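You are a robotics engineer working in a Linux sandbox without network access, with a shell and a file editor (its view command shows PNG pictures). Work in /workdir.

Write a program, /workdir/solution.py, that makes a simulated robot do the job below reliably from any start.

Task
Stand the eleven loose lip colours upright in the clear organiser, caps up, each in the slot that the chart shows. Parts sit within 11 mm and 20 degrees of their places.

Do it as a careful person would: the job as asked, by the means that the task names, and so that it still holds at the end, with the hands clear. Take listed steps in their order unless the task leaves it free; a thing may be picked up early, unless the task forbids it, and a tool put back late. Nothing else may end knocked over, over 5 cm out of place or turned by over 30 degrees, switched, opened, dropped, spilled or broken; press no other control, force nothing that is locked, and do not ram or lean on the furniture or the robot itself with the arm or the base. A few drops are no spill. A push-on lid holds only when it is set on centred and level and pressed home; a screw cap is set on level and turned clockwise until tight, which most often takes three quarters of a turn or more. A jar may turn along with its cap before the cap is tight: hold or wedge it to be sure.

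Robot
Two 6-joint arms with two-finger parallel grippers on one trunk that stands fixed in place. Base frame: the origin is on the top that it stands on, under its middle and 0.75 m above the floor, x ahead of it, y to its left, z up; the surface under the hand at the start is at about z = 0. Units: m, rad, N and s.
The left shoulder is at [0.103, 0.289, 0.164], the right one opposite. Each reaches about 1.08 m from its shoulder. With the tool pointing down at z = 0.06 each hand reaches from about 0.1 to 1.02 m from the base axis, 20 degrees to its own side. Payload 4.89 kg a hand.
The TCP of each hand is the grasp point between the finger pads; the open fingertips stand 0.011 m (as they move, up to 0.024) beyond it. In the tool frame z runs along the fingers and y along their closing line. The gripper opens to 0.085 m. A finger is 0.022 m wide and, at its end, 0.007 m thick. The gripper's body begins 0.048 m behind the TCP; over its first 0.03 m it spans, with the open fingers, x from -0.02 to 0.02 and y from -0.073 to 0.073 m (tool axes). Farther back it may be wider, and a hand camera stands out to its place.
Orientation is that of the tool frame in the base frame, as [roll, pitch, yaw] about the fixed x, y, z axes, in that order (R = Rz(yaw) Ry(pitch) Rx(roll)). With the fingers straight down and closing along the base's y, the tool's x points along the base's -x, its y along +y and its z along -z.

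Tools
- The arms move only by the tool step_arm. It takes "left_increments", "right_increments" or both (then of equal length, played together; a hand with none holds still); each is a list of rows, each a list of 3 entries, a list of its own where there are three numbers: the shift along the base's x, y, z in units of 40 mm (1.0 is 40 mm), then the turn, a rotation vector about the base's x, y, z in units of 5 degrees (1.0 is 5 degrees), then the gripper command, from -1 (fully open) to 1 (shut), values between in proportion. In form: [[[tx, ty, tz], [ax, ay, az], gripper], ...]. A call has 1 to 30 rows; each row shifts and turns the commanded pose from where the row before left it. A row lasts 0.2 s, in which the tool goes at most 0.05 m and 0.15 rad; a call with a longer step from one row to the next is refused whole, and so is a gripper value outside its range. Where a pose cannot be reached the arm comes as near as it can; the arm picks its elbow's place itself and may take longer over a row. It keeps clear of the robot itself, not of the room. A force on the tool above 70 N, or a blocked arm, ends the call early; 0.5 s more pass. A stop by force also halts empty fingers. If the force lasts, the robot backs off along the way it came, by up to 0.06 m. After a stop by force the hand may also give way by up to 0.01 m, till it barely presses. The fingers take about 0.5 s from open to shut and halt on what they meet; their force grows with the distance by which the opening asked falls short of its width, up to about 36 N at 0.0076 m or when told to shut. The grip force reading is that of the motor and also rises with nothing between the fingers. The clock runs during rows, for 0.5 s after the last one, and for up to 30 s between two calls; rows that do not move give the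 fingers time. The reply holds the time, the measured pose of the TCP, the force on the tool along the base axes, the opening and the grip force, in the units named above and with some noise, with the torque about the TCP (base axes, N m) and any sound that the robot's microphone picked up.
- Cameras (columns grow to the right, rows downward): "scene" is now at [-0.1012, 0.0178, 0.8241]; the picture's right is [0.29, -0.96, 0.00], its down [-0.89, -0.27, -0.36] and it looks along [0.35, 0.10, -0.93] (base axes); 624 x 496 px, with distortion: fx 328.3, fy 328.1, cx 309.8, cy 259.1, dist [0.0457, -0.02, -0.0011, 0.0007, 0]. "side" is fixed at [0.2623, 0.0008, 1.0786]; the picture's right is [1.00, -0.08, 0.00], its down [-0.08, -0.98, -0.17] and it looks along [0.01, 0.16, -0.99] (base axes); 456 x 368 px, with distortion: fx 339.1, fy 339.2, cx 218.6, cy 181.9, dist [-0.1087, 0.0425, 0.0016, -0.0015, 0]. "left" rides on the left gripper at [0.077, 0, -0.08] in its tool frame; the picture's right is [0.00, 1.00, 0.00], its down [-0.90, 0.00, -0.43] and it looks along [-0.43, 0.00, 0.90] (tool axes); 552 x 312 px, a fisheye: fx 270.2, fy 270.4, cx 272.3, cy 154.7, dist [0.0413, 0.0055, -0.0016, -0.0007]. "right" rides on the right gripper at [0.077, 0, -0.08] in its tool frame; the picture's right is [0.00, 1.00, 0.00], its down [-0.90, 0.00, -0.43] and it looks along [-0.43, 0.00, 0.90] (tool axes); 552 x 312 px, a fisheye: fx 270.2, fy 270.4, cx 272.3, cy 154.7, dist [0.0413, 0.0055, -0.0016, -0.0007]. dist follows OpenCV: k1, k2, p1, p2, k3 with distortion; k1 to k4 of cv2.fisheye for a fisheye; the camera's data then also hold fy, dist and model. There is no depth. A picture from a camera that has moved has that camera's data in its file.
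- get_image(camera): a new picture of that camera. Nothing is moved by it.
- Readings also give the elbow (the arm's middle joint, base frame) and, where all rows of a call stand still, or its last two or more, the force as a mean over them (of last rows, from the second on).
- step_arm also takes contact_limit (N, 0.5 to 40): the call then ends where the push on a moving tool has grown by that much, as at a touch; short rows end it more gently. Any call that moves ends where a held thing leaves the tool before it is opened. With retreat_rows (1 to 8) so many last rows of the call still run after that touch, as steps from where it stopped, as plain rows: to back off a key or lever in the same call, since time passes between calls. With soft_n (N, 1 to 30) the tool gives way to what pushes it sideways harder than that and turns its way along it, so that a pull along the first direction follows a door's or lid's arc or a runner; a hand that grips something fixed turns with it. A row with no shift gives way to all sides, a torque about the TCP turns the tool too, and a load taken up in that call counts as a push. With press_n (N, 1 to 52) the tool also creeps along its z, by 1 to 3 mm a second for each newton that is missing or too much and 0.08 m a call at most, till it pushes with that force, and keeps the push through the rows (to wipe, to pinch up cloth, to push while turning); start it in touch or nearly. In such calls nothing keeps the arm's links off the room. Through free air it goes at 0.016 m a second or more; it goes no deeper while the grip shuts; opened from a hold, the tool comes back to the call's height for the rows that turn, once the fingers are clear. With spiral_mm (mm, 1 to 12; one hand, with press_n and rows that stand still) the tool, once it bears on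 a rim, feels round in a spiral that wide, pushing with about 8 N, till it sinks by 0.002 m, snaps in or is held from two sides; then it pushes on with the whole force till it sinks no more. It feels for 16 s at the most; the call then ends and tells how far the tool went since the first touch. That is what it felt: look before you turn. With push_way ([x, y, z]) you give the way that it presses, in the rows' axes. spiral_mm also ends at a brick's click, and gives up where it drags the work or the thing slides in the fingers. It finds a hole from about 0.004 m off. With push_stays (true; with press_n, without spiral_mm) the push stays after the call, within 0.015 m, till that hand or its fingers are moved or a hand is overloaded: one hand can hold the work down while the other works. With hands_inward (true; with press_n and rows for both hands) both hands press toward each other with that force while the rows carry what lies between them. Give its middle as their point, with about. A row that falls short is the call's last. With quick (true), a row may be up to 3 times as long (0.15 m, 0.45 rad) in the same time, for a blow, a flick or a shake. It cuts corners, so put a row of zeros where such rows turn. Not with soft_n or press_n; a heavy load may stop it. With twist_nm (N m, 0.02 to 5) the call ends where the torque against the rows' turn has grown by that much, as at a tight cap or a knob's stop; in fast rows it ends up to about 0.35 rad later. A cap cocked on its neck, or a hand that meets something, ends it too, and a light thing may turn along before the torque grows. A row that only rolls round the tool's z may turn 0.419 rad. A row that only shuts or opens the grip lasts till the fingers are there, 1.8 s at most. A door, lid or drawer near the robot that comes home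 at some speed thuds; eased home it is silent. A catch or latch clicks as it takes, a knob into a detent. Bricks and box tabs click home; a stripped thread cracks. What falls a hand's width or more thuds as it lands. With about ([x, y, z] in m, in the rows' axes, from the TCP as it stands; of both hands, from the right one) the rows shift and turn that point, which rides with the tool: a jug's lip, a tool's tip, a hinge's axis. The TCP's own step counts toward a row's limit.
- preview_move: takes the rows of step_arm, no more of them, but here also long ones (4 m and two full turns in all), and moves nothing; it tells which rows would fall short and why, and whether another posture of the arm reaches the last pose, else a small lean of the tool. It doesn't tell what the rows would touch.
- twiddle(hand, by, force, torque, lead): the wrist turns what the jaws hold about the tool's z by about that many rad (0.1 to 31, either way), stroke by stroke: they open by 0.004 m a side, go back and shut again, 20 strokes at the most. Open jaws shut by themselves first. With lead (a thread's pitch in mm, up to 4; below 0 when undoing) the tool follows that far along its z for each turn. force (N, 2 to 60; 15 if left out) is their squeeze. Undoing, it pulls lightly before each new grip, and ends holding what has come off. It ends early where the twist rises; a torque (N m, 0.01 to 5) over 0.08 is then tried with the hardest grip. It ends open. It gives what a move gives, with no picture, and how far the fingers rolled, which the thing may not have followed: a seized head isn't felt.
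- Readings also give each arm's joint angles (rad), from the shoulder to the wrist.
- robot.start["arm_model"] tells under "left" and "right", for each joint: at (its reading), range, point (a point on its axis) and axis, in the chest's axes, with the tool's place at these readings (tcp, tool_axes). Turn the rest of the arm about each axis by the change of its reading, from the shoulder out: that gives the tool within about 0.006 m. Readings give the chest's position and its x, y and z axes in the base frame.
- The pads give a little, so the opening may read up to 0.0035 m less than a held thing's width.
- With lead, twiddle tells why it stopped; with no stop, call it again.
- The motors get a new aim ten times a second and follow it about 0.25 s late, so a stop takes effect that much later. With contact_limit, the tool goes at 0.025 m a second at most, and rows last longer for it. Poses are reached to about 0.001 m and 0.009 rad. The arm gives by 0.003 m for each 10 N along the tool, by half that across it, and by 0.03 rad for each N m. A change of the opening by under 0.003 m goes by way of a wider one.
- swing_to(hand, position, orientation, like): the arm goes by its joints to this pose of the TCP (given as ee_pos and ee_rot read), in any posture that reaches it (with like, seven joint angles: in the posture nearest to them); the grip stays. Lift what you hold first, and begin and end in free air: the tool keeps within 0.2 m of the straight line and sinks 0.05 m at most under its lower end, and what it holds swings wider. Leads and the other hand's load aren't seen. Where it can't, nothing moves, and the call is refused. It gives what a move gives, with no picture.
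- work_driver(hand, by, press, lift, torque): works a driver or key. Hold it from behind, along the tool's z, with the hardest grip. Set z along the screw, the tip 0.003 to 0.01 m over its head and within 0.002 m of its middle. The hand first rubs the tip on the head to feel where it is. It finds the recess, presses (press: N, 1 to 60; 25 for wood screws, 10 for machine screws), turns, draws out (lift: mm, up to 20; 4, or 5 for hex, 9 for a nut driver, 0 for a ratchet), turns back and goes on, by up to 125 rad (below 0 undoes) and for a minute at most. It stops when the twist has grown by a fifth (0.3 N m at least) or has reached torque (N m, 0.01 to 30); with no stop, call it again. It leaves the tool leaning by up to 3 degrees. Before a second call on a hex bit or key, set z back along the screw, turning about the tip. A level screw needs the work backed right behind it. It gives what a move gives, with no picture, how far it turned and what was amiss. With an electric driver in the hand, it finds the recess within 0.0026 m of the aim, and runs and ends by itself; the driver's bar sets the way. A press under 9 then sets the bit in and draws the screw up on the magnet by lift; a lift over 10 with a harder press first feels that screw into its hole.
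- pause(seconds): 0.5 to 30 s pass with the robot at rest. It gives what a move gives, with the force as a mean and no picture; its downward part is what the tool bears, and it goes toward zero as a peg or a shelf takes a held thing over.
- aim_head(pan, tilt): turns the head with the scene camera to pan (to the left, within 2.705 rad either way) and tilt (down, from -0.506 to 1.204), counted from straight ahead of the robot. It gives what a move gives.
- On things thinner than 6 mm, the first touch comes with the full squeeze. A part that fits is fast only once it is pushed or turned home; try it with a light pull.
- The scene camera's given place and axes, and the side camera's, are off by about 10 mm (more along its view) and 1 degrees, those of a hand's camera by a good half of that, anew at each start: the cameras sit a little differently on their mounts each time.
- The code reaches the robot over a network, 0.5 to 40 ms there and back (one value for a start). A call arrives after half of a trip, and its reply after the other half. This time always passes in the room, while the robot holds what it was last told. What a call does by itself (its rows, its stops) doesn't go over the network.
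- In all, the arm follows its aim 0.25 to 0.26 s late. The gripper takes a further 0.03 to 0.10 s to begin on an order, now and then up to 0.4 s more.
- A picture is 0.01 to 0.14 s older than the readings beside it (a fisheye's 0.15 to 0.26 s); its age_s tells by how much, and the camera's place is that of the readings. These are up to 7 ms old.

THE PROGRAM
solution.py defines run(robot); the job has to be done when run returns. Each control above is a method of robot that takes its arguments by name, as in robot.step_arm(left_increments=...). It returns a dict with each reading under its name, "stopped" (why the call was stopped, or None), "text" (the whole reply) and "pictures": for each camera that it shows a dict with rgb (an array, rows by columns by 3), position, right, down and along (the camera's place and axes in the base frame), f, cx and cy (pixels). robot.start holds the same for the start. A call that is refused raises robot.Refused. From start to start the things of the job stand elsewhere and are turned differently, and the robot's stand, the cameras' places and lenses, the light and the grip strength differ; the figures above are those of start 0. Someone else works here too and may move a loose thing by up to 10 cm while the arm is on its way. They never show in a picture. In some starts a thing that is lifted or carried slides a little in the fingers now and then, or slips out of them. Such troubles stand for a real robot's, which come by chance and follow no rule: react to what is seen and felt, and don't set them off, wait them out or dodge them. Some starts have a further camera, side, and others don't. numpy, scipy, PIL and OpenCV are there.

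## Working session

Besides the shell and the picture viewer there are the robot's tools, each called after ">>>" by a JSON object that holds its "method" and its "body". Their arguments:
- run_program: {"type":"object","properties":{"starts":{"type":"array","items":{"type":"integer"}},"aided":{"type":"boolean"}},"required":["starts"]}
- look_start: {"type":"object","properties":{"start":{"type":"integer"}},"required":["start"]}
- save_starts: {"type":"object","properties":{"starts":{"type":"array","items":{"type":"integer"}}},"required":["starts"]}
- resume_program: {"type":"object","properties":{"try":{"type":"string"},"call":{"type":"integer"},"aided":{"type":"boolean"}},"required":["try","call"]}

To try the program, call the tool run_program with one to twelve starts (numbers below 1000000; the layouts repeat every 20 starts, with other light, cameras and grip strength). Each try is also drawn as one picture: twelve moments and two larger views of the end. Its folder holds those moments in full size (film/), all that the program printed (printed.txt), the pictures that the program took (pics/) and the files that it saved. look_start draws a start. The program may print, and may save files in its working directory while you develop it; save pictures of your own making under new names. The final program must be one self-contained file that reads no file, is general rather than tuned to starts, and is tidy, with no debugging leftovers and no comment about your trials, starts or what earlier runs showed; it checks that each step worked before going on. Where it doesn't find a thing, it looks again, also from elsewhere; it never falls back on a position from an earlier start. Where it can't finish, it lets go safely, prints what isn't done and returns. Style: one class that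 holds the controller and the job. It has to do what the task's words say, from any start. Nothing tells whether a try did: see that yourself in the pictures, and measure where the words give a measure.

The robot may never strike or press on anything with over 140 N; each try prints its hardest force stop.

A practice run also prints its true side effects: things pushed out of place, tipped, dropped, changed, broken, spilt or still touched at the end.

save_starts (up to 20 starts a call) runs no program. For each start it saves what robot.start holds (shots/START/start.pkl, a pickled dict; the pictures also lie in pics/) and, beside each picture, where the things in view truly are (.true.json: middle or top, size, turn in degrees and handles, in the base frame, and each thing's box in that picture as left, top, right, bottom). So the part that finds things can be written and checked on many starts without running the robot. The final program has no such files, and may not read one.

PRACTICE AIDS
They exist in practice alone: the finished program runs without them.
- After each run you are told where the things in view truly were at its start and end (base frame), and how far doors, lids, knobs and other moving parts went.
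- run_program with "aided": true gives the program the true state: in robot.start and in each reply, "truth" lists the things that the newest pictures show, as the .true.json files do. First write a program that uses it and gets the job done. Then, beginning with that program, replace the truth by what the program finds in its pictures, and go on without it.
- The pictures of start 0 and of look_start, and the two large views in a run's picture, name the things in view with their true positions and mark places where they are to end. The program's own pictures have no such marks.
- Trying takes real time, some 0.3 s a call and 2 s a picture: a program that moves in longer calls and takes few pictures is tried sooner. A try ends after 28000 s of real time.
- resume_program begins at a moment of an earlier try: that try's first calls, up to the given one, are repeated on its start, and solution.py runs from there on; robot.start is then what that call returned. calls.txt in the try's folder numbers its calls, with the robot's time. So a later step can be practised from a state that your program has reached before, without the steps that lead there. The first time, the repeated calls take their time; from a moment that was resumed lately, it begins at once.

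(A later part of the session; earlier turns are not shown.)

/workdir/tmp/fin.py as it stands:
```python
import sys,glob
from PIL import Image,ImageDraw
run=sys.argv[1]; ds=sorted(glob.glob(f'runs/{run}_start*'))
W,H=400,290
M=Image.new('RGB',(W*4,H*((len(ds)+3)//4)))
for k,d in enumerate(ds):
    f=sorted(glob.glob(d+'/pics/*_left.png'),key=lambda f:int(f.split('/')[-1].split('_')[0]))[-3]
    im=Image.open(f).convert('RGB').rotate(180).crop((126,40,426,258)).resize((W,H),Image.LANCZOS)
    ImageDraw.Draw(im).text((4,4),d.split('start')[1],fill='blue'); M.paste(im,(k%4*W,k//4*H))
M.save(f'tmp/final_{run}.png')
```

>>> {"method": "run_program", "body": {"starts": [220,221,222,223,224,225,226,227,228,229,230,231]}}

```text
start 220: the program ran to its end; ended at 667 s after 484 calls; force stops 0; side effects: none; picture: runs/048_start220/film.png
truly, at the start (base frame, m): slim nude lip gloss middle [0.263, -0.059, 0.007], turned -83.0 degrees; coral lip gloss middle [0.273, -0.154, 0.007], turned -78.0 degrees; spare mauve lip gloss middle [0.226, 0.137, 0.008], turned -103.0 degrees; rose lip gloss middle [0.243, 0.231, 0.007], turned -79.0 degrees; grey lip gloss middle [0.273, 0.089, 0.008], turned -81.0 degrees; lilac lip gloss middle [0.226, -0.218, 0.008], turned -109.0 degrees; black lipstick middle [0.215, 0.032, 0.014], turned 130.0 degrees; blush pink lip gloss middle [0.244, -0.101, 0.009], turned -89.0 degrees; yellow lip gloss middle [0.23, 0.285, 0.011], turned -98.0 degrees; spare cherry lip gloss middle [0.258, -0.014, 0.008], turned -83.0 degrees; red and white lipstick middle [0.336, 0.19, 0.015], turned -33.0 degrees; grey-blue click pen button middle [0.598, 0.376, 0.168], slid to -0.0 (shut 0.0, open 0.005); white and lime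 pen button middle [0.614, 0.363, 0.166], slid to -0.0 (shut 0.0, open 0.005); mint pen cap middle [0.566, 0.371, 0.13], turned -59.0 degrees; short black pen cap middle [0.581, 0.375, 0.123], turned -58.0 degrees; gold pen cap middle [0.618, 0.346, 0.148], turned -59.0 degrees
truly, at the end (base frame, m): slim nude lip gloss middle [0.374, 0.001, 0.05], turned 69.0 degrees; coral lip gloss middle [0.375, -0.026, 0.042], turned 87.0 degrees; spare mauve lip gloss middle [0.375, -0.053, 0.045], turned 125.0 degrees; rose lip gloss middle [0.374, -0.078, 0.043], turned 135.0 degrees; grey lip gloss middle [0.375, -0.104, 0.03], turned 125.0 degrees; lilac lip gloss middle [0.376, -0.128, 0.044], turned 135.0 degrees; black lipstick middle [0.348, -0.001, 0.017], turned 65.0 degrees; blush pink lip gloss middle [0.35, -0.024, 0.033], turned 25.0 degrees; yellow lip gloss middle [0.349, -0.053, 0.032], turned 81.0 degrees; spare cherry lip gloss middle [0.348, -0.106, 0.04], turned 77.0 degrees; red and white lipstick middle [0.349, -0.131, 0.018], turned -83.0 degrees; slim nude lip gloss wand middle [0.374, 0.001, 0.079], turned 69.0 degrees; beige square lip gloss wand middle [0.426, -0.001, 0.103], turned -90.0 degrees; plum lip gloss wand middle [0.427, -0.022, 0.103], turned -90.0 degrees; square dusty pink lip gloss wand middle [0.4, -0.001, 0.079], turned -90.0 degrees; dark teal lip gloss wand middle [0.427, -0.047, 0.103], turned -90.0 degrees
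truly, parts that move: grey-blue click pen button slides from 0 (shut) to 5 (open) mm: -0 at the start, -0 to -0 on the way, -0 at the end; white and lime pen button slides from 0 (shut) to 5 (open) mm: -0 at the start, -0 to -0 on the way, -0 at the end
All eleven stand in their slots.

start 221: the program ran to its end; ended at 657 s after 482 calls; force stops 0; side effects: none; picture: runs/048_start221/film.png
truly, at the start (base frame, m): slim nude lip gloss middle [0.222, -0.071, 0.007], turned -90.0 degrees; coral lip gloss middle [0.205, -0.154, 0.007], turned -89.0 degrees; spare mauve lip gloss middle [0.219, 0.124, 0.008], turned -85.0 degrees; rose lip gloss middle [0.186, 0.223, 0.007], turned -106.0 degrees; grey lip gloss middle [0.265, 0.084, 0.008], turned -92.0 degrees; lilac lip gloss middle [0.225, -0.202, 0.008], turned -95.0 degrees; black lipstick middle [0.169, 0.028, 0.014], turned 179.0 degrees; blush pink lip gloss middle [0.232, -0.114, 0.009], turned -92.0 degrees; yellow lip gloss middle [0.173, 0.282, 0.011], turned -82.0 degrees; spare cherry lip gloss middle [0.192, -0.027, 0.008], turned -94.0 degrees; red and white lipstick middle [0.296, 0.16, 0.015], turned -29.0 degrees; grey-blue click pen button middle [0.548, 0.376, 0.168], slid to -0.0 (shut 0.0, open 0.005); white and lime pen button middle [0.564, 0.363, 0.166], slid to -0.0 (shut 0.0, open 0.005); gold pen cap middle [0.568, 0.346, 0.148], turned -59.0 degrees; mint pen cap middle [0.516, 0.371, 0.13], turned -59.0 degrees; black gel pen cap middle [0.565, 0.33, 0.138], turned -59.0 degrees
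truly, at the end (base frame, m): slim nude lip gloss middle [0.324, 0.001, 0.05], turned 69.0 degrees; coral lip gloss middle [0.324, -0.027, 0.042], turned 90.0 degrees; spare mauve lip gloss middle [0.323, -0.052, 0.045], turned 128.0 degrees; rose lip gloss middle [0.324, -0.078, 0.043], turned 133.0 degrees; grey lip gloss middle [0.324, -0.105, 0.03], turned 126.0 degrees; lilac lip gloss middle [0.327, -0.13, 0.044], turned 135.0 degrees; black lipstick middle [0.299, -0.001, 0.017], turned 129.0 degrees; blush pink lip gloss middle [0.299, -0.025, 0.033], turned 24.0 degrees; yellow lip gloss middle [0.299, -0.053, 0.032], turned 102.0 degrees; spare cherry lip gloss middle [0.3, -0.105, 0.04], turned 73.0 degrees; red and white lipstick middle [0.3, -0.129, 0.018], turned -74.0 degrees; slim nude lip gloss wand middle [0.324, 0.001, 0.079], turned 69.0 degrees; beige square lip gloss wand middle [0.377, 0.0, 0.103], turned -90.0 degrees; plum lip gloss wand middle [0.377, -0.022, 0.103], turned -90.0 degrees; square dusty pink lip gloss wand middle [0.351, -0.001, 0.079], turned -90.0 degrees; dark teal lip gloss wand middle [0.377, -0.047, 0.103], turned -90.0 degrees
truly, parts that move: grey-blue click pen button slides from 0 (shut) to 5 (open) mm: -0 at the start, -0 to -0 on the way, -0 at the end; white and lime pen button slides from 0 (shut) to 5 (open) mm: -0 at the start, -0 to -0 on the way, -0 at the end
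All eleven stand in their slots.

start 222: the program ran to its end; ended at 653 s after 488 calls; force stops 0; side effects: none; picture: runs/048_start222/film.png
truly, at the start (base frame, m): slim nude lip gloss middle [0.262, -0.115, 0.007], turned -87.0 degrees; coral lip gloss middle [0.255, -0.215, 0.007], turned -90.0 degrees; spare mauve lip gloss middle [0.24, 0.082, 0.008], turned -96.0 degrees; rose lip gloss middle [0.228, 0.172, 0.007], turned -92.0 degrees; grey lip gloss middle [0.284, 0.026, 0.008], turned -102.0 degrees; lilac lip gloss middle [0.251, -0.26, 0.008], turned -97.0 degrees; black lipstick middle [0.241, -0.024, 0.014], turned 109.0 degrees; blush pink lip gloss middle [0.272, -0.157, 0.009], turned -97.0 degrees; yellow lip gloss middle [0.222, 0.224, 0.011], turned -92.0 degrees; spare cherry lip gloss middle [0.261, -0.079, 0.008], turned -96.0 degrees; red and white lipstick middle [0.318, 0.208, 0.015], turned 109.0 degrees; brick-red lip gloss wand middle [0.428, -0.18, 0.095], turned -90.0 degrees; grey-blue click pen button middle [0.598, 0.327, 0.168], slid to -0.0 (shut 0.0, open 0.005); pink rosette lip gloss wand middle [0.427, -0.124, 0.102], turned -90.0 degrees; white and lime pen button middle [0.614, 0.313, 0.166], slid to -0.0 (shut 0.0, open 0.005); green-capped pen cap middle [0.552, 0.292, 0.123], turned -59.0 degrees
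truly, at the end (base frame, m): slim nude lip gloss middle [0.375, -0.05, 0.05], turned 67.0 degrees; coral lip gloss middle [0.374, -0.076, 0.042], turned 92.0 degrees; spare mauve lip gloss middle [0.375, -0.102, 0.045], turned 129.0 degrees; rose lip gloss middle [0.376, -0.13, 0.043], turned 135.0 degrees; grey lip gloss middle [0.376, -0.155, 0.03], turned 125.0 degrees; lilac lip gloss middle [0.375, -0.179, 0.044], turned 136.0 degrees; black lipstick middle [0.348, -0.049, 0.017], turned 59.0 degrees; blush pink lip gloss middle [0.349, -0.076, 0.033], turned 20.0 degrees; yellow lip gloss middle [0.348, -0.102, 0.032], turned 87.0 degrees; spare cherry lip gloss middle [0.35, -0.154, 0.04], turned 74.0 degrees; red and white lipstick middle [0.349, -0.181, 0.018], turned 59.0 degrees; slim nude lip gloss wand middle [0.375, -0.05, 0.079], turned 67.0 degrees; beige square lip gloss wand middle [0.426, -0.05, 0.103], turned -90.0 degrees; plum lip gloss wand middle [0.427, -0.072, 0.103], turned -90.0 degrees; square dusty pink lip gloss wand middle [0.401, -0.051, 0.079], turned -90.0 degrees; dark teal lip gloss wand middle [0.427, -0.097, 0.103], turned -90.0 degrees
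truly, parts that move: grey-blue click pen button slides from 0 (shut) to 5 (open) mm: -0 at the start, -0 to -0 on the way, -0 at the end; white and lime pen button slides from 0 (shut) to 5 (open) mm: -0 at the start, -0 to -0 on the way, -0 at the end
All eleven stand in their slots.

start 223: the program ran to its end; ended at 926 s after 754 calls; force stops 0; side effects: none; picture: runs/048_start223/film.png
truly, at the start (base frame, m): slim nude lip gloss middle [0.195, -0.116, 0.007], turned -90.0 degrees; coral lip gloss middle [0.214, -0.21, 0.007], turned -92.0 degrees; spare mauve lip gloss middle [0.195, 0.076, 0.008], turned -90.0 degrees; rose lip gloss middle [0.185, 0.172, 0.007], turned -91.0 degrees; grey lip gloss middle [0.228, 0.038, 0.008], turned -93.0 degrees; lilac lip gloss middle [0.186, -0.245, 0.008], turned -88.0 degrees; black lipstick middle [0.127, -0.024, 0.014], turned -34.0 degrees; blush pink lip gloss middle [0.173, -0.162, 0.009], turned -94.0 degrees; yellow lip gloss middle [0.188, 0.238, 0.011], turned -94.0 degrees; spare cherry lip gloss middle [0.228, -0.076, 0.008], turned -108.0 degrees; red and white lipstick middle [0.27, 0.16, 0.015], turned 95.0 degrees; grey-blue click pen button middle [0.548, 0.327, 0.168], slid to -0.0 (shut 0.0, open 0.005); white and lime pen button middle [0.564, 0.313, 0.166], slid to -0.0 (shut 0.0, open 0.005); mint pen cap middle [0.516, 0.321, 0.13], turned -59.0 degrees; gold pen cap middle [0.568, 0.296, 0.148], turned -59.0 degrees; green-capped pen cap middle [0.502, 0.292, 0.123], turned -59.0 degrees
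truly, at the end (base frame, m): slim nude lip gloss middle [0.323, -0.049, 0.05], turned 69.0 degrees; coral lip gloss middle [0.326, -0.075, 0.042], turned 44.0 degrees; spare mauve lip gloss middle [0.326, -0.1, 0.045], turned 58.0 degrees; rose lip gloss middle [0.325, -0.129, 0.043], turned 57.0 degrees; grey lip gloss middle [0.326, -0.154, 0.03], turned 49.0 degrees; lilac lip gloss middle [0.328, -0.18, 0.044], turned 90.0 degrees; black lipstick middle [0.297, -0.051, 0.017], turned 11.0 degrees; blush pink lip gloss middle [0.233, -0.088, 0.009], turned -123.0 degrees; yellow lip gloss middle [0.3, -0.102, 0.032], turned 85.0 degrees; spare cherry lip gloss middle [0.299, -0.155, 0.04], turned 74.0 degrees; red and white lipstick middle [0.3, -0.181, 0.018], turned 59.0 degrees; slim nude lip gloss wand middle [0.323, -0.049, 0.079], turned 69.0 degrees; beige square lip gloss wand middle [0.377, -0.05, 0.103], turned -90.0 degrees; plum lip gloss wand middle [0.377, -0.072, 0.103], turned -90.0 degrees; square dusty pink lip gloss wand middle [0.351, -0.051, 0.079], turned -90.0 degrees; dark teal lip gloss wand middle [0.377, -0.097, 0.103], turned -90.0 degrees
truly, parts that move: grey-blue click pen button slides from 0 (shut) to 5 (open) mm: -0 at the start, -0 to -0 on the way, -0 at the end; white and lime pen button slides from 0 (shut) to 5 (open) mm: -0 at the start, -0 to -0 on the way, -0 at the end
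Trouble: the yellow gloss left the fingers
Trouble: the pale pink gloss is not where it was
Trouble: the pale pink gloss is not where it was
Trouble: the pale pink gloss is not where it was
Trouble: the pale pink gloss is not where it was
Trouble: the pale pink gloss was not found
Trouble: the pale pink gloss left the fingers
Not standing in their slots: pale pink gloss.

start 224: the program ran to its end; ended at 657 s after 492 calls; force stops 0; side effects: none; picture: runs/048_start224/film.png
truly, at the start (base frame, m): slim nude lip gloss middle [0.266, -0.113, 0.007], turned -88.0 degrees; coral lip gloss middle [0.228, -0.204, 0.007], turned -85.0 degrees; spare mauve lip gloss middle [0.234, 0.082, 0.008], turned -108.0 degrees; rose lip gloss middle [0.232, 0.151, 0.007], turned -121.0 degrees; grey lip gloss middle [0.277, 0.031, 0.008], turned -95.0 degrees; lilac lip gloss middle [0.269, -0.256, 0.008], turned -100.0 degrees; black lipstick middle [0.266, -0.014, 0.014], turned -157.0 degrees; blush pink lip gloss middle [0.251, -0.16, 0.009], turned -86.0 degrees; yellow lip gloss middle [0.24, 0.239, 0.011], turned -87.0 degrees; spare cherry lip gloss middle [0.248, -0.064, 0.008], turned -90.0 degrees; red and white lipstick middle [0.35, 0.132, 0.015], turned 19.0 degrees; grey-blue click pen button middle [0.598, 0.326, 0.168], slid to -0.0 (shut 0.0, open 0.005); green-capped pen cap middle [0.552, 0.292, 0.123], turned -59.0 degrees; mint pen cap middle [0.566, 0.321, 0.13], turned -59.0 degrees; grey-capped pen cap middle [0.557, 0.276, 0.119], turned -59.0 degrees; white and lime pen button middle [0.614, 0.313, 0.166], slid to -0.0 (shut 0.0, open 0.005)
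truly, at the end (base frame, m): slim nude lip gloss middle [0.374, -0.05, 0.05], turned 66.0 degrees; coral lip gloss middle [0.375, -0.076, 0.042], turned 91.0 degrees; spare mauve lip gloss middle [0.374, -0.1, 0.045], turned 128.0 degrees; rose lip gloss middle [0.375, -0.129, 0.043], turned 113.0 degrees; grey lip gloss middle [0.376, -0.156, 0.03], turned 126.0 degrees; lilac lip gloss middle [0.377, -0.179, 0.044], turned 135.0 degrees; black lipstick middle [0.348, -0.049, 0.017], turned 138.0 degrees; blush pink lip gloss middle [0.348, -0.077, 0.033], turned 21.0 degrees; yellow lip gloss middle [0.348, -0.103, 0.032], turned 75.0 degrees; spare cherry lip gloss middle [0.35, -0.154, 0.04], turned 74.0 degrees; red and white lipstick middle [0.349, -0.181, 0.018], turned -1.0 degrees; slim nude lip gloss wand middle [0.374, -0.05, 0.079], turned 66.0 degrees; beige square lip gloss wand middle [0.426, -0.05, 0.103], turned -90.0 degrees; plum lip gloss wand middle [0.426, -0.072, 0.103], turned -90.0 degrees; square dusty pink lip gloss wand middle [0.4, -0.051, 0.079], turned -90.0 degrees; dark teal lip gloss wand middle [0.427, -0.097, 0.103], turned -90.0 degrees
truly, parts that move: grey-blue click pen button slides from 0 (shut) to 5 (open) mm: -0 at the start, -0 to -0 on the way, -0 at the end; white and lime pen button slides from 0 (shut) to 5 (open) mm: -0 at the start, -0 to -0 on the way, -0 at the end
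All eleven stand in their slots.

start 225: the program ran to its end; ended at 654 s after 470 calls; force stops 0; side effects: none; picture: runs/048_start225/film.png
truly, at the start (base frame, m): slim nude lip gloss middle [0.274, -0.166, 0.007], turned -107.0 degrees; coral lip gloss middle [0.266, -0.256, 0.007], turned -75.0 degrees; spare mauve lip gloss middle [0.251, 0.034, 0.008], turned -85.0 degrees; rose lip gloss middle [0.246, 0.109, 0.007], turned -112.0 degrees; grey lip gloss middle [0.233, -0.032, 0.008], turned -106.0 degrees; lilac lip gloss middle [0.258, -0.313, 0.008], turned -91.0 degrees; black lipstick middle [0.302, -0.057, 0.014], turned 52.0 degrees; blush pink lip gloss middle [0.28, -0.215, 0.009], turned -89.0 degrees; yellow lip gloss middle [0.216, 0.186, 0.011], turned -83.0 degrees; spare cherry lip gloss middle [0.26, -0.114, 0.008], turned -92.0 degrees; red and white lipstick middle [0.349, 0.171, 0.015], turned -46.0 degrees; lilac highlighter pen cap middle [0.57, 0.215, 0.123], turned -58.0 degrees; grey-capped pen cap middle [0.557, 0.226, 0.119], turned -59.0 degrees; grey-blue click pen button middle [0.598, 0.276, 0.168], slid to -0.0 (shut 0.0, open 0.005); green-capped pen cap middle [0.552, 0.242, 0.123], turned -59.0 degrees; black gel pen cap middle [0.615, 0.23, 0.138], turned -59.0 degrees
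truly, at the end (base frame, m): slim nude lip gloss middle [0.374, -0.1, 0.05], turned 64.0 degrees; coral lip gloss middle [0.374, -0.127, 0.042], turned 92.0 degrees; spare mauve lip gloss middle [0.375, -0.153, 0.045], turned 130.0 degrees; rose lip gloss middle [0.376, -0.178, 0.043], turned 136.0 degrees; grey lip gloss middle [0.375, -0.205, 0.03], turned 129.0 degrees; lilac lip gloss middle [0.377, -0.231, 0.044], turned 135.0 degrees; black lipstick middle [0.349, -0.1, 0.017], turned -13.0 degrees; blush pink lip gloss middle [0.35, -0.126, 0.033], turned 25.0 degrees; yellow lip gloss middle [0.349, -0.154, 0.032], turned 70.0 degrees; spare cherry lip gloss middle [0.349, -0.205, 0.04], turned 74.0 degrees; red and white lipstick middle [0.352, -0.232, 0.018], turned -81.0 degrees; slim nude lip gloss wand middle [0.374, -0.1, 0.079], turned 64.0 degrees; beige square lip gloss wand middle [0.426, -0.101, 0.103], turned -90.0 degrees; plum lip gloss wand middle [0.426, -0.123, 0.103], turned -90.0 degrees; square dusty pink lip gloss wand middle [0.4, -0.101, 0.079], turned -90.0 degrees; dark teal lip gloss wand middle [0.427, -0.148, 0.103], turned -90.0 degrees
truly, parts that move: grey-blue click pen button slides from 0 (shut) to 5 (open) mm: -0 at the start, -0 to -0 on the way, -0 at the end
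All eleven stand in their slots.

start 226: the program ran to its end; ended at 658 s after 482 calls; force stops 0; side effects: none; picture: runs/048_start226/film.png
truly, at the start (base frame, m): slim nude lip gloss middle [0.256, -0.11, 0.007], turned -91.0 degrees; coral lip gloss middle [0.227, -0.2, 0.007], turned -88.0 degrees; spare mauve lip gloss middle [0.255, 0.089, 0.008], turned -94.0 degrees; rose lip gloss middle [0.245, 0.158, 0.007], turned -93.0 degrees; grey lip gloss middle [0.29, 0.026, 0.008], turned -89.0 degrees; lilac lip gloss middle [0.267, -0.248, 0.008], turned -91.0 degrees; black lipstick middle [0.232, -0.021, 0.014], turned -176.0 degrees; blush pink lip gloss middle [0.283, -0.153, 0.009], turned -86.0 degrees; yellow lip gloss middle [0.236, 0.221, 0.011], turned -83.0 degrees; spare cherry lip gloss middle [0.225, -0.071, 0.008], turned -83.0 degrees; red and white lipstick middle [0.418, 0.249, 0.015], turned -104.0 degrees; grey-blue click pen button middle [0.598, 0.327, 0.168], slid to -0.0 (shut 0.0, open 0.005); green-capped pen cap middle [0.552, 0.292, 0.123], turned -59.0 degrees; mint pen cap middle [0.566, 0.321, 0.13], turned -59.0 degrees; grey-capped pen cap middle [0.556, 0.276, 0.119], turned -59.0 degrees; white and lime pen button middle [0.614, 0.313, 0.166], slid to -0.0 (shut 0.0, open 0.005)
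truly, at the end (base frame, m): slim nude lip gloss middle [0.374, -0.053, 0.05], turned 72.0 degrees; coral lip gloss middle [0.375, -0.079, 0.042], turned 91.0 degrees; spare mauve lip gloss middle [0.376, -0.106, 0.045], turned 127.0 degrees; rose lip gloss middle [0.375, -0.132, 0.043], turned 116.0 degrees; grey lip gloss middle [0.377, -0.157, 0.03], turned 124.0 degrees; lilac lip gloss middle [0.376, -0.182, 0.044], turned 136.0 degrees; black lipstick middle [0.349, -0.053, 0.017], turned 134.0 degrees; blush pink lip gloss middle [0.35, -0.076, 0.033], turned 14.0 degrees; yellow lip gloss middle [0.348, -0.104, 0.032], turned 74.0 degrees; spare cherry lip gloss middle [0.35, -0.156, 0.04], turned 73.0 degrees; red and white lipstick middle [0.35, -0.18, 0.018], turned -153.0 degrees; slim nude lip gloss wand middle [0.374, -0.053, 0.079], turned 72.0 degrees; beige square lip gloss wand middle [0.426, -0.051, 0.103], turned -89.0 degrees; plum lip gloss wand middle [0.426, -0.073, 0.103], turned -89.0 degrees; square dusty pink lip gloss wand middle [0.4, -0.051, 0.079], turned -89.0 degrees; dark teal lip gloss wand middle [0.426, -0.098, 0.103], turned -89.0 degrees
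truly, parts that move: grey-blue click pen button slides from 0 (shut) to 5 (open) mm: -0 at the start, -0 to -0 on the way, -0 at the end; white and lime pen button slides from 0 (shut) to 5 (open) mm: -0 at the start, -0 to -0 on the way, -0 at the end
All eleven stand in their slots.

start 227: the program ran to its end; ended at 697 s after 509 calls; force stops 0; side effects: none; picture: runs/048_start227/film.png
truly, at the start (base frame, m): slim nude lip gloss middle [0.251, -0.102, 0.007], turned -94.0 degrees; coral lip gloss middle [0.237, -0.206, 0.007], turned -94.0 degrees; spare mauve lip gloss middle [0.238, 0.093, 0.008], turned -97.0 degrees; rose lip gloss middle [0.239, 0.167, 0.007], turned -117.0 degrees; grey lip gloss middle [0.233, 0.026, 0.008], turned -80.0 degrees; lilac lip gloss middle [0.27, -0.248, 0.008], turned -89.0 degrees; black lipstick middle [0.288, -0.008, 0.014], turned 6.0 degrees; blush pink lip gloss middle [0.284, -0.162, 0.009], turned -98.0 degrees; yellow lip gloss middle [0.234, 0.233, 0.011], turned -88.0 degrees; spare cherry lip gloss middle [0.258, -0.064, 0.008], turned -87.0 degrees; red and white lipstick middle [0.414, 0.187, 0.015], turned -95.0 degrees; grey-blue click pen button middle [0.598, 0.327, 0.168], slid to -0.0 (shut 0.0, open 0.005); white and lime pen button middle [0.614, 0.313, 0.166], slid to -0.0 (shut 0.0, open 0.005); green-capped pen cap middle [0.552, 0.292, 0.123], turned -59.0 degrees; lilac highlighter pen cap middle [0.57, 0.265, 0.123], turned -58.0 degrees; grey-capped pen cap middle [0.556, 0.276, 0.119], turned -59.0 degrees
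truly, at the end (base frame, m): slim nude lip gloss middle [0.375, -0.05, 0.05], turned 66.0 degrees; coral lip gloss middle [0.375, -0.078, 0.042], turned 90.0 degrees; spare mauve lip gloss middle [0.375, -0.102, 0.045], turned 127.0 degrees; rose lip gloss middle [0.376, -0.13, 0.043], turned 136.0 degrees; grey lip gloss middle [0.375, -0.155, 0.03], turned 126.0 degrees; lilac lip gloss middle [0.375, -0.179, 0.044], turned 135.0 degrees; black lipstick middle [0.349, -0.05, 0.017], turned -59.0 degrees; blush pink lip gloss middle [0.348, -0.076, 0.033], turned 8.0 degrees; yellow lip gloss middle [0.347, -0.103, 0.032], turned 70.0 degrees; spare cherry lip gloss middle [0.349, -0.155, 0.04], turned 77.0 degrees; red and white lipstick middle [0.349, -0.181, 0.018], turned -129.0 degrees; slim nude lip gloss wand middle [0.375, -0.05, 0.079], turned 66.0 degrees; beige square lip gloss wand middle [0.426, -0.051, 0.103], turned -90.0 degrees; plum lip gloss wand middle [0.426, -0.073, 0.103], turned -90.0 degrees; square dusty pink lip gloss wand middle [0.4, -0.051, 0.079], turned -90.0 degrees; dark teal lip gloss wand middle [0.426, -0.098, 0.103], turned -90.0 degrees
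truly, parts that move: grey-blue click pen button slides from 0 (shut) to 5 (open) mm: -0 at the start, -0 to -0 on the way, -0 at the end; white and lime pen button slides from 0 (shut) to 5 (open) mm: -0 at the start, -0 to -0 on the way, -0 at the end
All eleven stand in their slots.

start 228: the program ran to its end; ended at 662 s after 484 calls; force stops 0; side effects: none; picture: runs/048_start228/film.png
truly, at the start (base frame, m): slim nude lip gloss middle [0.272, -0.161, 0.007], turned -91.0 degrees; coral lip gloss middle [0.241, -0.263, 0.007], turned -92.0 degrees; spare mauve lip gloss middle [0.233, 0.036, 0.008], turned -94.0 degrees; rose lip gloss middle [0.243, 0.123, 0.007], turned -97.0 degrees; grey lip gloss middle [0.286, -0.01, 0.008], turned -84.0 degrees; lilac lip gloss middle [0.234, -0.325, 0.008], turned -117.0 degrees; black lipstick middle [0.239, -0.058, 0.014], turned 164.0 degrees; blush pink lip gloss middle [0.261, -0.215, 0.009], turned -102.0 degrees; yellow lip gloss middle [0.22, 0.166, 0.011], turned -92.0 degrees; spare cherry lip gloss middle [0.263, -0.119, 0.008], turned -102.0 degrees; red and white lipstick middle [0.343, 0.064, 0.015], turned 40.0 degrees; grey-blue click pen button middle [0.598, 0.276, 0.168], slid to -0.0 (shut 0.0, open 0.005); white and lime pen button middle [0.614, 0.263, 0.166], slid to -0.0 (shut 0.0, open 0.005); gold pen cap middle [0.618, 0.246, 0.148], turned -59.0 degrees; black gel pen cap middle [0.615, 0.23, 0.138], turned -59.0 degrees; mint pen cap middle [0.566, 0.271, 0.13], turned -59.0 degrees
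truly, at the end (base frame, m): slim nude lip gloss middle [0.373, -0.1, 0.05], turned 72.0 degrees; coral lip gloss middle [0.374, -0.127, 0.042], turned 90.0 degrees; spare mauve lip gloss middle [0.375, -0.151, 0.045], turned 129.0 degrees; rose lip gloss middle [0.376, -0.179, 0.043], turned 136.0 degrees; grey lip gloss middle [0.377, -0.204, 0.03], turned 130.0 degrees; lilac lip gloss middle [0.377, -0.23, 0.044], turned 135.0 degrees; black lipstick middle [0.347, -0.099, 0.017], turned 114.0 degrees; blush pink lip gloss middle [0.35, -0.124, 0.033], turned 30.0 degrees; yellow lip gloss middle [0.349, -0.152, 0.032], turned 70.0 degrees; spare cherry lip gloss middle [0.35, -0.206, 0.04], turned 77.0 degrees; red and white lipstick middle [0.349, -0.231, 0.018], turned 34.0 degrees; slim nude lip gloss wand middle [0.373, -0.1, 0.079], turned 72.0 degrees; beige square lip gloss wand middle [0.426, -0.101, 0.103], turned -90.0 degrees; plum lip gloss wand middle [0.426, -0.123, 0.103], turned -90.0 degrees; square dusty pink lip gloss wand middle [0.4, -0.101, 0.079], turned -90.0 degrees; dark teal lip gloss wand middle [0.427, -0.148, 0.103], turned -90.0 degrees
truly, parts that move: grey-blue click pen button slides from 0 (shut) to 5 (open) mm: -0 at the start, -0 to -0 on the way, -0 at the end; white and lime pen button slides from 0 (shut) to 5 (open) mm: -0 at the start, -0 to -0 on the way, -0 at the end
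All eleven stand in their slots.

start 229: the program ran to its end; ended at 672 s after 487 calls; force stops 0; side effects: none; picture: runs/048_start229/film.png
truly, at the start (base frame, m): slim nude lip gloss middle [0.237, -0.17, 0.007], turned -92.0 degrees; coral lip gloss middle [0.228, -0.266, 0.007], turned -79.0 degrees; spare mauve lip gloss middle [0.226, 0.036, 0.008], turned -93.0 degrees; rose lip gloss middle [0.232, 0.111, 0.007], turned -90.0 degrees; grey lip gloss middle [0.249, -0.024, 0.008], turned -98.0 degrees; lilac lip gloss middle [0.248, -0.326, 0.008], turned -88.0 degrees; black lipstick middle [0.27, -0.068, 0.014], turned 134.0 degrees; blush pink lip gloss middle [0.287, -0.217, 0.009], turned -79.0 degrees; yellow lip gloss middle [0.22, 0.164, 0.011], turned -91.0 degrees; spare cherry lip gloss middle [0.259, -0.13, 0.008], turned -101.0 degrees; red and white lipstick middle [0.326, 0.151, 0.015], turned 48.0 degrees; lilac highlighter pen cap middle [0.57, 0.215, 0.123], turned -58.0 degrees; grey-capped pen cap middle [0.557, 0.226, 0.119], turned -59.0 degrees; green-capped pen cap middle [0.552, 0.242, 0.123], turned -59.0 degrees; mint pen cap middle [0.566, 0.271, 0.13], turned -59.0 degrees; black gel pen cap middle [0.615, 0.23, 0.138], turned -59.0 degrees
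truly, at the end (base frame, m): slim nude lip gloss middle [0.373, -0.099, 0.05], turned 70.0 degrees; coral lip gloss middle [0.373, -0.126, 0.042], turned 91.0 degrees; spare mauve lip gloss middle [0.375, -0.152, 0.045], turned 132.0 degrees; rose lip gloss middle [0.375, -0.178, 0.043], turned 136.0 degrees; grey lip gloss middle [0.375, -0.203, 0.03], turned 130.0 degrees; lilac lip gloss middle [0.377, -0.229, 0.044], turned 135.0 degrees; black lipstick middle [0.349, -0.1, 0.017], turned 84.0 degrees; blush pink lip gloss middle [0.35, -0.125, 0.033], turned 28.0 degrees; yellow lip gloss middle [0.349, -0.151, 0.032], turned 76.0 degrees; spare cherry lip gloss middle [0.35, -0.205, 0.04], turned 77.0 degrees; red and white lipstick middle [0.351, -0.23, 0.018], turned 12.0 degrees; slim nude lip gloss wand middle [0.373, -0.099, 0.079], turned 70.0 degrees; beige square lip gloss wand middle [0.427, -0.1, 0.103], turned -90.0 degrees; plum lip gloss wand middle [0.427, -0.122, 0.103], turned -90.0 degrees; square dusty pink lip gloss wand middle [0.401, -0.101, 0.079], turned -90.0 degrees; dark teal lip gloss wand middle [0.427, -0.147, 0.103], turned -90.0 degrees
All eleven stand in their slots.

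start 230: the program ran to its end; ended at 666 s after 489 calls; force stops 0; side effects: none; picture: runs/048_start230/film.png
truly, at the start (base frame, m): slim nude lip gloss middle [0.252, -0.116, 0.007], turned -93.0 degrees; coral lip gloss middle [0.241, -0.199, 0.007], turned -92.0 degrees; spare mauve lip gloss middle [0.23, 0.071, 0.008], turned -98.0 degrees; rose lip gloss middle [0.229, 0.171, 0.007], turned -96.0 degrees; grey lip gloss middle [0.23, 0.014, 0.008], turned -97.0 degrees; lilac lip gloss middle [0.253, -0.26, 0.008], turned -88.0 degrees; black lipstick middle [0.296, 0.004, 0.014], turned -28.0 degrees; blush pink lip gloss middle [0.239, -0.154, 0.009], turned -84.0 degrees; yellow lip gloss middle [0.224, 0.228, 0.011], turned -74.0 degrees; spare cherry lip gloss middle [0.283, -0.072, 0.008], turned -91.0 degrees; red and white lipstick middle [0.408, 0.26, 0.015], turned -170.0 degrees; green-capped pen cap middle [0.552, 0.292, 0.123], turned -59.0 degrees; dark teal lip gloss wand middle [0.427, -0.097, 0.103], turned -90.0 degrees; pink rosette lip gloss wand middle [0.427, -0.124, 0.102], turned -90.0 degrees; mint pen cap middle [0.566, 0.321, 0.13], turned -59.0 degrees; lilac highlighter pen cap middle [0.57, 0.265, 0.123], turned -58.0 degrees
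truly, at the end (base frame, m): slim nude lip gloss middle [0.375, -0.049, 0.05], turned 68.0 degrees; coral lip gloss middle [0.375, -0.075, 0.042], turned 88.0 degrees; spare mauve lip gloss middle [0.374, -0.101, 0.045], turned 127.0 degrees; rose lip gloss middle [0.375, -0.128, 0.043], turned 133.0 degrees; grey lip gloss middle [0.374, -0.155, 0.03], turned 125.0 degrees; lilac lip gloss middle [0.375, -0.179, 0.044], turned 135.0 degrees; black lipstick middle [0.348, -0.048, 0.017], turned -93.0 degrees; blush pink lip gloss middle [0.35, -0.076, 0.033], turned 19.0 degrees; yellow lip gloss middle [0.349, -0.101, 0.032], turned 68.0 degrees; spare cherry lip gloss middle [0.348, -0.153, 0.04], turned 69.0 degrees; red and white lipstick middle [0.35, -0.18, 0.018], turned 140.0 degrees; slim nude lip gloss wand middle [0.375, -0.049, 0.079], turned 68.0 degrees; beige square lip gloss wand middle [0.427, -0.05, 0.103], turned -90.0 degrees; plum lip gloss wand middle [0.427, -0.072, 0.103], turned -90.0 degrees; square dusty pink lip gloss wand middle [0.401, -0.051, 0.079], turned -90.0 degrees; dark teal lip gloss wand middle [0.427, -0.097, 0.103], turned -90.0 degrees
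All eleven stand in their slots.

start 231: the program ran to its end; ended at 686 s after 495 calls; force stops 0; side effects: none; picture: runs/048_start231/film.png
truly, at the start (base frame, m): slim nude lip gloss middle [0.186, -0.079, 0.007], turned -88.0 degrees; coral lip gloss middle [0.218, -0.169, 0.007], turned -98.0 degrees; spare mauve lip gloss middle [0.182, 0.13, 0.008], turned -98.0 degrees; rose lip gloss middle [0.195, 0.217, 0.007], turned -96.0 degrees; grey lip gloss middle [0.256, 0.065, 0.008], turned -90.0 degrees; lilac lip gloss middle [0.223, -0.214, 0.008], turned -90.0 degrees; black lipstick middle [0.166, 0.028, 0.014], turned 3.0 degrees; blush pink lip gloss middle [0.225, -0.12, 0.009], turned -88.0 degrees; yellow lip gloss middle [0.177, 0.267, 0.011], turned -82.0 degrees; spare cherry lip gloss middle [0.189, -0.024, 0.008], turned -97.0 degrees; red and white lipstick middle [0.253, 0.268, 0.015], turned 156.0 degrees; beige square lip gloss wand middle [0.377, 0.0, 0.103], turned -90.0 degrees; plum lip gloss wand middle [0.377, -0.022, 0.103], turned -90.0 degrees; lip colour chart middle [0.495, 0.083, 0.17], turned -85.0 degrees; dark teal lip gloss wand middle [0.377, -0.047, 0.103], turned -90.0 degrees; pink rosette lip gloss wand middle [0.377, -0.074, 0.102], turned -90.0 degrees
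truly, at the end (base frame, m): slim nude lip gloss middle [0.324, 0.001, 0.05], turned 71.0 degrees; coral lip gloss middle [0.323, -0.026, 0.042], turned 92.0 degrees; spare mauve lip gloss middle [0.326, -0.052, 0.045], turned 131.0 degrees; rose lip gloss middle [0.325, -0.079, 0.043], turned 137.0 degrees; grey lip gloss middle [0.326, -0.104, 0.03], turned 126.0 degrees; lilac lip gloss middle [0.327, -0.13, 0.044], turned 135.0 degrees; black lipstick middle [0.298, 0.0, 0.017], turned -47.0 degrees; blush pink lip gloss middle [0.3, -0.025, 0.033], turned 25.0 degrees; yellow lip gloss middle [0.298, -0.053, 0.032], turned 81.0 degrees; spare cherry lip gloss middle [0.298, -0.104, 0.04], turned 76.0 degrees; red and white lipstick middle [0.299, -0.131, 0.018], turned 66.0 degrees; slim nude lip gloss wand middle [0.324, 0.001, 0.079], turned 71.0 degrees; beige square lip gloss wand middle [0.376, 0.0, 0.103], turned -90.0 degrees; plum lip gloss wand middle [0.376, -0.022, 0.103], turned -90.0 degrees; square dusty pink lip gloss wand middle [0.35, -0.001, 0.079], turned -90.0 degrees; dark teal lip gloss wand middle [0.377, -0.047, 0.103], turned -90.0 degrees
All eleven stand in their slots.
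```

```bash
cd /workdir && ls runs | tail -15 && cat runs/048_start223/printed.txt && ls runs/048_start223 runs/048_start223/pics | head -150 && python tmp/fin.py 048
```

```text
047_start11
047_start17
047_start31
048_start220
048_start221
048_start222
048_start223
048_start224
048_start225
048_start226
048_start227
048_start228
048_start229
048_start230
048_start231
Trouble: the yellow gloss left the fingers
Trouble: the pale pink gloss is not where it was
Trouble: the pale pink gloss is not where it was
Trouble: the pale pink gloss is not where it was
Trouble: the pale pink gloss is not where it was
Trouble: the pale pink gloss was not found
Trouble: the pale pink gloss left the fingers
Not standing in their slots: pale pink gloss.
runs/048_start223:
calls.txt
film
film.png
pics
printed.txt
solution.py

runs/048_start223/pics:
000_left.json
000_left.png
000_right.json
000_right.png
000_scene.json
000_scene.png
000_side.json
000_side.png
008_left.json
008_left.png
012_left.json
012_left.png
015_left.json
015_left.png
020_left.json
020_left.png
025_left.json
025_left.png
029_left.json
029_left.png
034_left.json
034_left.png
039_left.json
039_left.png
044_left.json
044_left.png
048_left.json
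048_left.png
053_left.json
053_left.png
058_left.json
058_left.png
069_left.json
069_left.png
085_left.json
085_left.png
090_left.json
090_left.png
103_left.json
103_left.png
108_left.json
108_left.png
126_left.json
126_left.png
136_left.json
136_left.png
148_left.json
148_left.png
152_left.json
152_left.png
157_left.json
157_left.png
161_left.json
161_left.png
165_left.json
165_left.png
170_left.json
170_left.png
174_left.json
174_left.png
178_left.json
178_left.png
183_left.json
183_left.png
187_left.json
187_left.png
192_left.json
192_left.png
196_left.json
196_left.png
200_left.json
200_left.png
205_left.json
205_left.png
209_left.json
209_left.png
213_left.json
213_left.png
218_left.json
218_left.png
222_left.json
222_left.png
227_left.json
227_left.png
231_left.json
231_left.png
235_left.json
235_left.png
239_left.json
239_left.png
244_left.json
244_left.png
248_left.json
248_left.png
252_left.json
252_left.png
270_left.json
270_left.png
274_left.json
274_left.png
278_left.json
278_left.png
282_left.json
282_left.png
287_left.json
287_left.png
291_left.json
291_left.png
295_left.json
295_left.png
299_left.json
299_left.png
304_left.json
304_left.png
308_left.json
308_left.png
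312_left.json
312_left.png
316_left.json
316_left.png
320_left.json
320_left.png
325_left.json
325_left.png
329_left.json
329_left.png
333_left.json
333_left.png
337_left.json
337_left.png
342_left.json
342_left.png
346_left.json
346_left.png
350_left.json
350_left.png
368_left.json
368_left.png
379_left.json
379_left.png
391_left.json
```

```bash
cd /workdir && grep -n "    def \|^[A-Z_]* = " solution.py
```

```text
28:TUBES = {
47:PITCH = np.array([.02588, .02616])
50:BACK_ROWS = {2: (.121, .0095), 3: (.151, .011)}
55:CHART_ROWS = ((.09, .205), (.221, .339))
56:CHART_HEIGHTS = np.r_[np.linspace(.016, .028, 5), np.linspace(.038, .047, 5)]
57:DRAWINGS = {
72:FULL_OPENING = .085
74:PAD_CORNER = np.array([-PAD_HALF, 0, PAD_TIP])
75:CAMERA = np.array([.077, 0, -.08])
76:SIGHT = np.array([-.32, 0, .947])
77:FINGER_BOXES = np.array([[(-.011, 0, -.014), (.011, .0072, PAD_TIP)], [(-.0075, 0, -.014), (.0075, .0135, .0185)],
79:BODY_BOXES = np.array([[(-.02, -.073, -.085), (.02, .073, -.034)], [(-.056, -.04, -.14), (.065, .04, -.068)],
83:SHOULDER_BALLS = np.array([(0, .05, .1), (0, .12, .085), (.04, .163, .085), (.1, .163, .085), (.158, .163, .085),
85:POST = np.array([-.08, 0])
90:TOUCH_FORCE = 3
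93:STAGES = list(product((.05, .07, .025, -.02), (.19, .24, .15, .29)))
94:SIDINGS = [(-.09, left) for left in np.arange(.24, -.23, -.025)]
95:STAGE_TURNS = (75, 90, 55, 165, -15)
96:SEARCH_SPOTS = [(-.09, .28), (-.09, .06), (-.09, -.16), (.03, .22), (-.22, .14), (-.22, -.1), (.03, -.2), (-.02, 0)]
99:SEAT_YAWS = np.arange(-80, 81, 5.)
102:REVIEW_ANGLES = [(0, -5, .26), (-50, 28, .21), (-25, 15, .21), (0, 42, .21), (25, 15, .21), (50, 28, .21)]
103:CLUTTER_SLACK = 1.6
105:MOST_FAILURES = 6
108:TONES = np.array([[1 / 3, 1 / 3, 1 / 3], [1, -1, 0], [0, -1, 1]], np.float32)
153:    def __init__(self, robot):
175:    def tool(self, hand="left"):
180:    def pose(self, hand="left"):
189:    def subdivide(path, step, turn):
197:    def grip_command(self, hand):
200:    def rows(self, path, step, turn, hand="left"):
208:    def play(self, rows, hand="left", **options):
225:    def move(self, path, step=BRISK, hand="left"):
231:    def slide(self, *legs, **options):
239:    def feel(self, point, step):
250:    def set_opening(self, width):
255:    def has(self, tube):
258:    def objection(self, path):
271:    def hand_boxes(opening):
276:    def tube_balls(foot, axis, radius, length, margin=0):
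284:    def on_rim(self, row, column, organiser=None):
290:    def slot_floor(self, slot):
293:    def rim_grid(self, points):
298:    def is_behind_walls(self, points):
303:    def is_near_organiser(self, points, margin):
307:    def balls_of(self, tube, margin=0):
310:    def seated_balls(self, tube):
316:    def organiser_balls(self):
327:    def fixed_balls(self):
334:    def obstacles(self, but=None):
344:    def wrist(self, poses):
355:    def hand_gaps(self, poses, opening, centres, radii, most):
366:    def reach(self, poses):
377:    def clearance(self, poses, opening, balls, held=None):
398:    def room(self, poses, opening, balls, held=None, floor=-.002):
404:    def finger_gap(self):
407:    def is_clear(self, path, balls, margin):
417:        def kept(values, plenty, slope):
423:    def route(self, goal, then=()):
446:    def travel(self, goal, then=()):
454:    def look(self, slack=1):
460:    def develop(self, picture, place, axes, opening, slack=1):
482:    def edge_field(view):
489:    def mask_fingers(self, view):
496:    def hide(self, view, points, layer="valid"):
499:    def eye(self, view, mount=None):
503:    def project(self, view, points, mount=None):
511:    def rays(self, view, pixels):
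516:    def viewpoint(target, yaw, tilt, distance):
520:    def look_at(self, target, yaw, tilt, distance, slack=1):
530:    def find_panel(self, views, drawing, lead, step, height, lean, xs, ys, yaws):
558:    def line_drawing(level, rising, inside):
563:    def find_rim(self, views, xs, ys, yaws):
571:    def find_rim_near(self, view, guess, reach):
575:    def rim_points(self, organiser, ahead=0):
582:    def rim_profiles(self, view, organiser, mount, reach):
592:    def rim_marks(self, view, organiser, mount, reach):
600:    def best_columns(self, views, organiser, mount):
607:    def fit_rim(self, views, first):
613:        def errors(x):
628:    def follow_organiser(self, views):
642:    def spot_organiser(self, views):
653:    def measure_organiser(self):
669:    def find_chart(self, view):
678:    def chart_slots(self, view, chart):
695:    def read_chart(self):
713:    def probe(self, view, tube, feet, axes):
721:        def read(along, across, height):
730:    def match(self, view, tube, feet, axes, gap):
762:    def rate(self, views, tube, feet, axes, gap=.001):
767:    def refine(self, views, tube, foot, axis, shifts, swings=(), steps=(.002, .001, .0005, .00025)):
784:    def refine_on_desk(self, views, tube, foot, axis, **options):
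790:    def seam_strength(self, view, tube, sighting):
798:    def on_open_desk(self, points):
806:    def is_on_desk(tube):
809:    def sightings(self, views, tube):
840:    def unobstructed(self, view):
849:    def overlap(tube, place, other, other_place):
856:    def follow(self, views, tube):
866:    def identify(self, views, least, doubted=None):
894:    def missing(self):
897:    def confirm_faint(self, views):
906:    def search(self, views=()):
934:    def unhidden(self, views, tube, point):
946:    def refine_freely(self, views, tube, foot, axis):
956:    def lowest_point(tube, feet, axes):
960:    def can_rest(self, tube, feet, axes, slack):
971:    def colour_volume(self, views, band, grid):
981:    def places_by_colour(self, views, tube):
1005:    def sightings_round_organiser(self, views, tube):
1022:    def is_slot_empty(self, views, tube):
1028:    def slant(self, views, tube, feet, axes):
1044:    def best_lean(self, views, tube):
1058:    def check_leans(self, views, tubes):
1072:    def settle(self, views, tube, seen):
1090:    def review(self, doubted=None, least=.36):
1113:    def close_views(self, tube):
1129:    def inspect(self, tube):
1161:    def cap_hold(tube):
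1167:    def body_hold(self, tube, share, tilt, way):
1176:    def pose_for(hold, foot, axis, yaw):
1182:    def lying_pose(self, hold, foot, axis):
1187:    def best_grips(self, tube, poses, costs):
1202:    def points_left(axis):
1206:    def cap_grips(self, tube):
1217:    def body_grips(self, tube):
1224:    def any_grips(self, tube):
1229:    def take(self, tube, grips):
1254:    def held_place(self):
1259:    def let_go(self, play, retreat):
1264:    def lay_down(self, spots=STAGES):
1272:        def poses(hold, askew=0):
1292:    def gap(self, tube, balls, shift=0):
1297:    def roll_clear(self, tube):
1320:    def grips_without(self, tube, others):
1326:    def make_room(self, tube):
1345:    def clear_stage(self, tube):
1359:    def seats(self, hold):
1362:    def seat_room(self, seats, tube, balls):
1369:    def measure_seats(self):
1378:    def room_among(tube, others):
1383:    def seat_risks(tube):
1388:    def open_seat(self, tube):
1401:    def next_tube(self):
1413:        def cost(k, done):
1420:        def least(done):
1423:        def rank(k):
1432:    def entries(self):
1449:    def tcp_for(self, foot):
1453:    def lower_into_slot(self):
1478:    def go_to_slot(self):
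1492:    def insert(self):
1502:    def check_hold(self, view):
1513:    def hangs_askew(self, view):
1525:    def clear_the_view(self):
1534:    def take_stock(self, back):
1550:    def is_slot_blocked(self, tube):
1555:    def put_away(self, tube):
1581:    def attempt(self, step, *arguments):
1590:    def set_down_anywhere(self):
1599:    def free_the_hand(self):
1604:    def withdraw(self):
1608:    def run(self):
```

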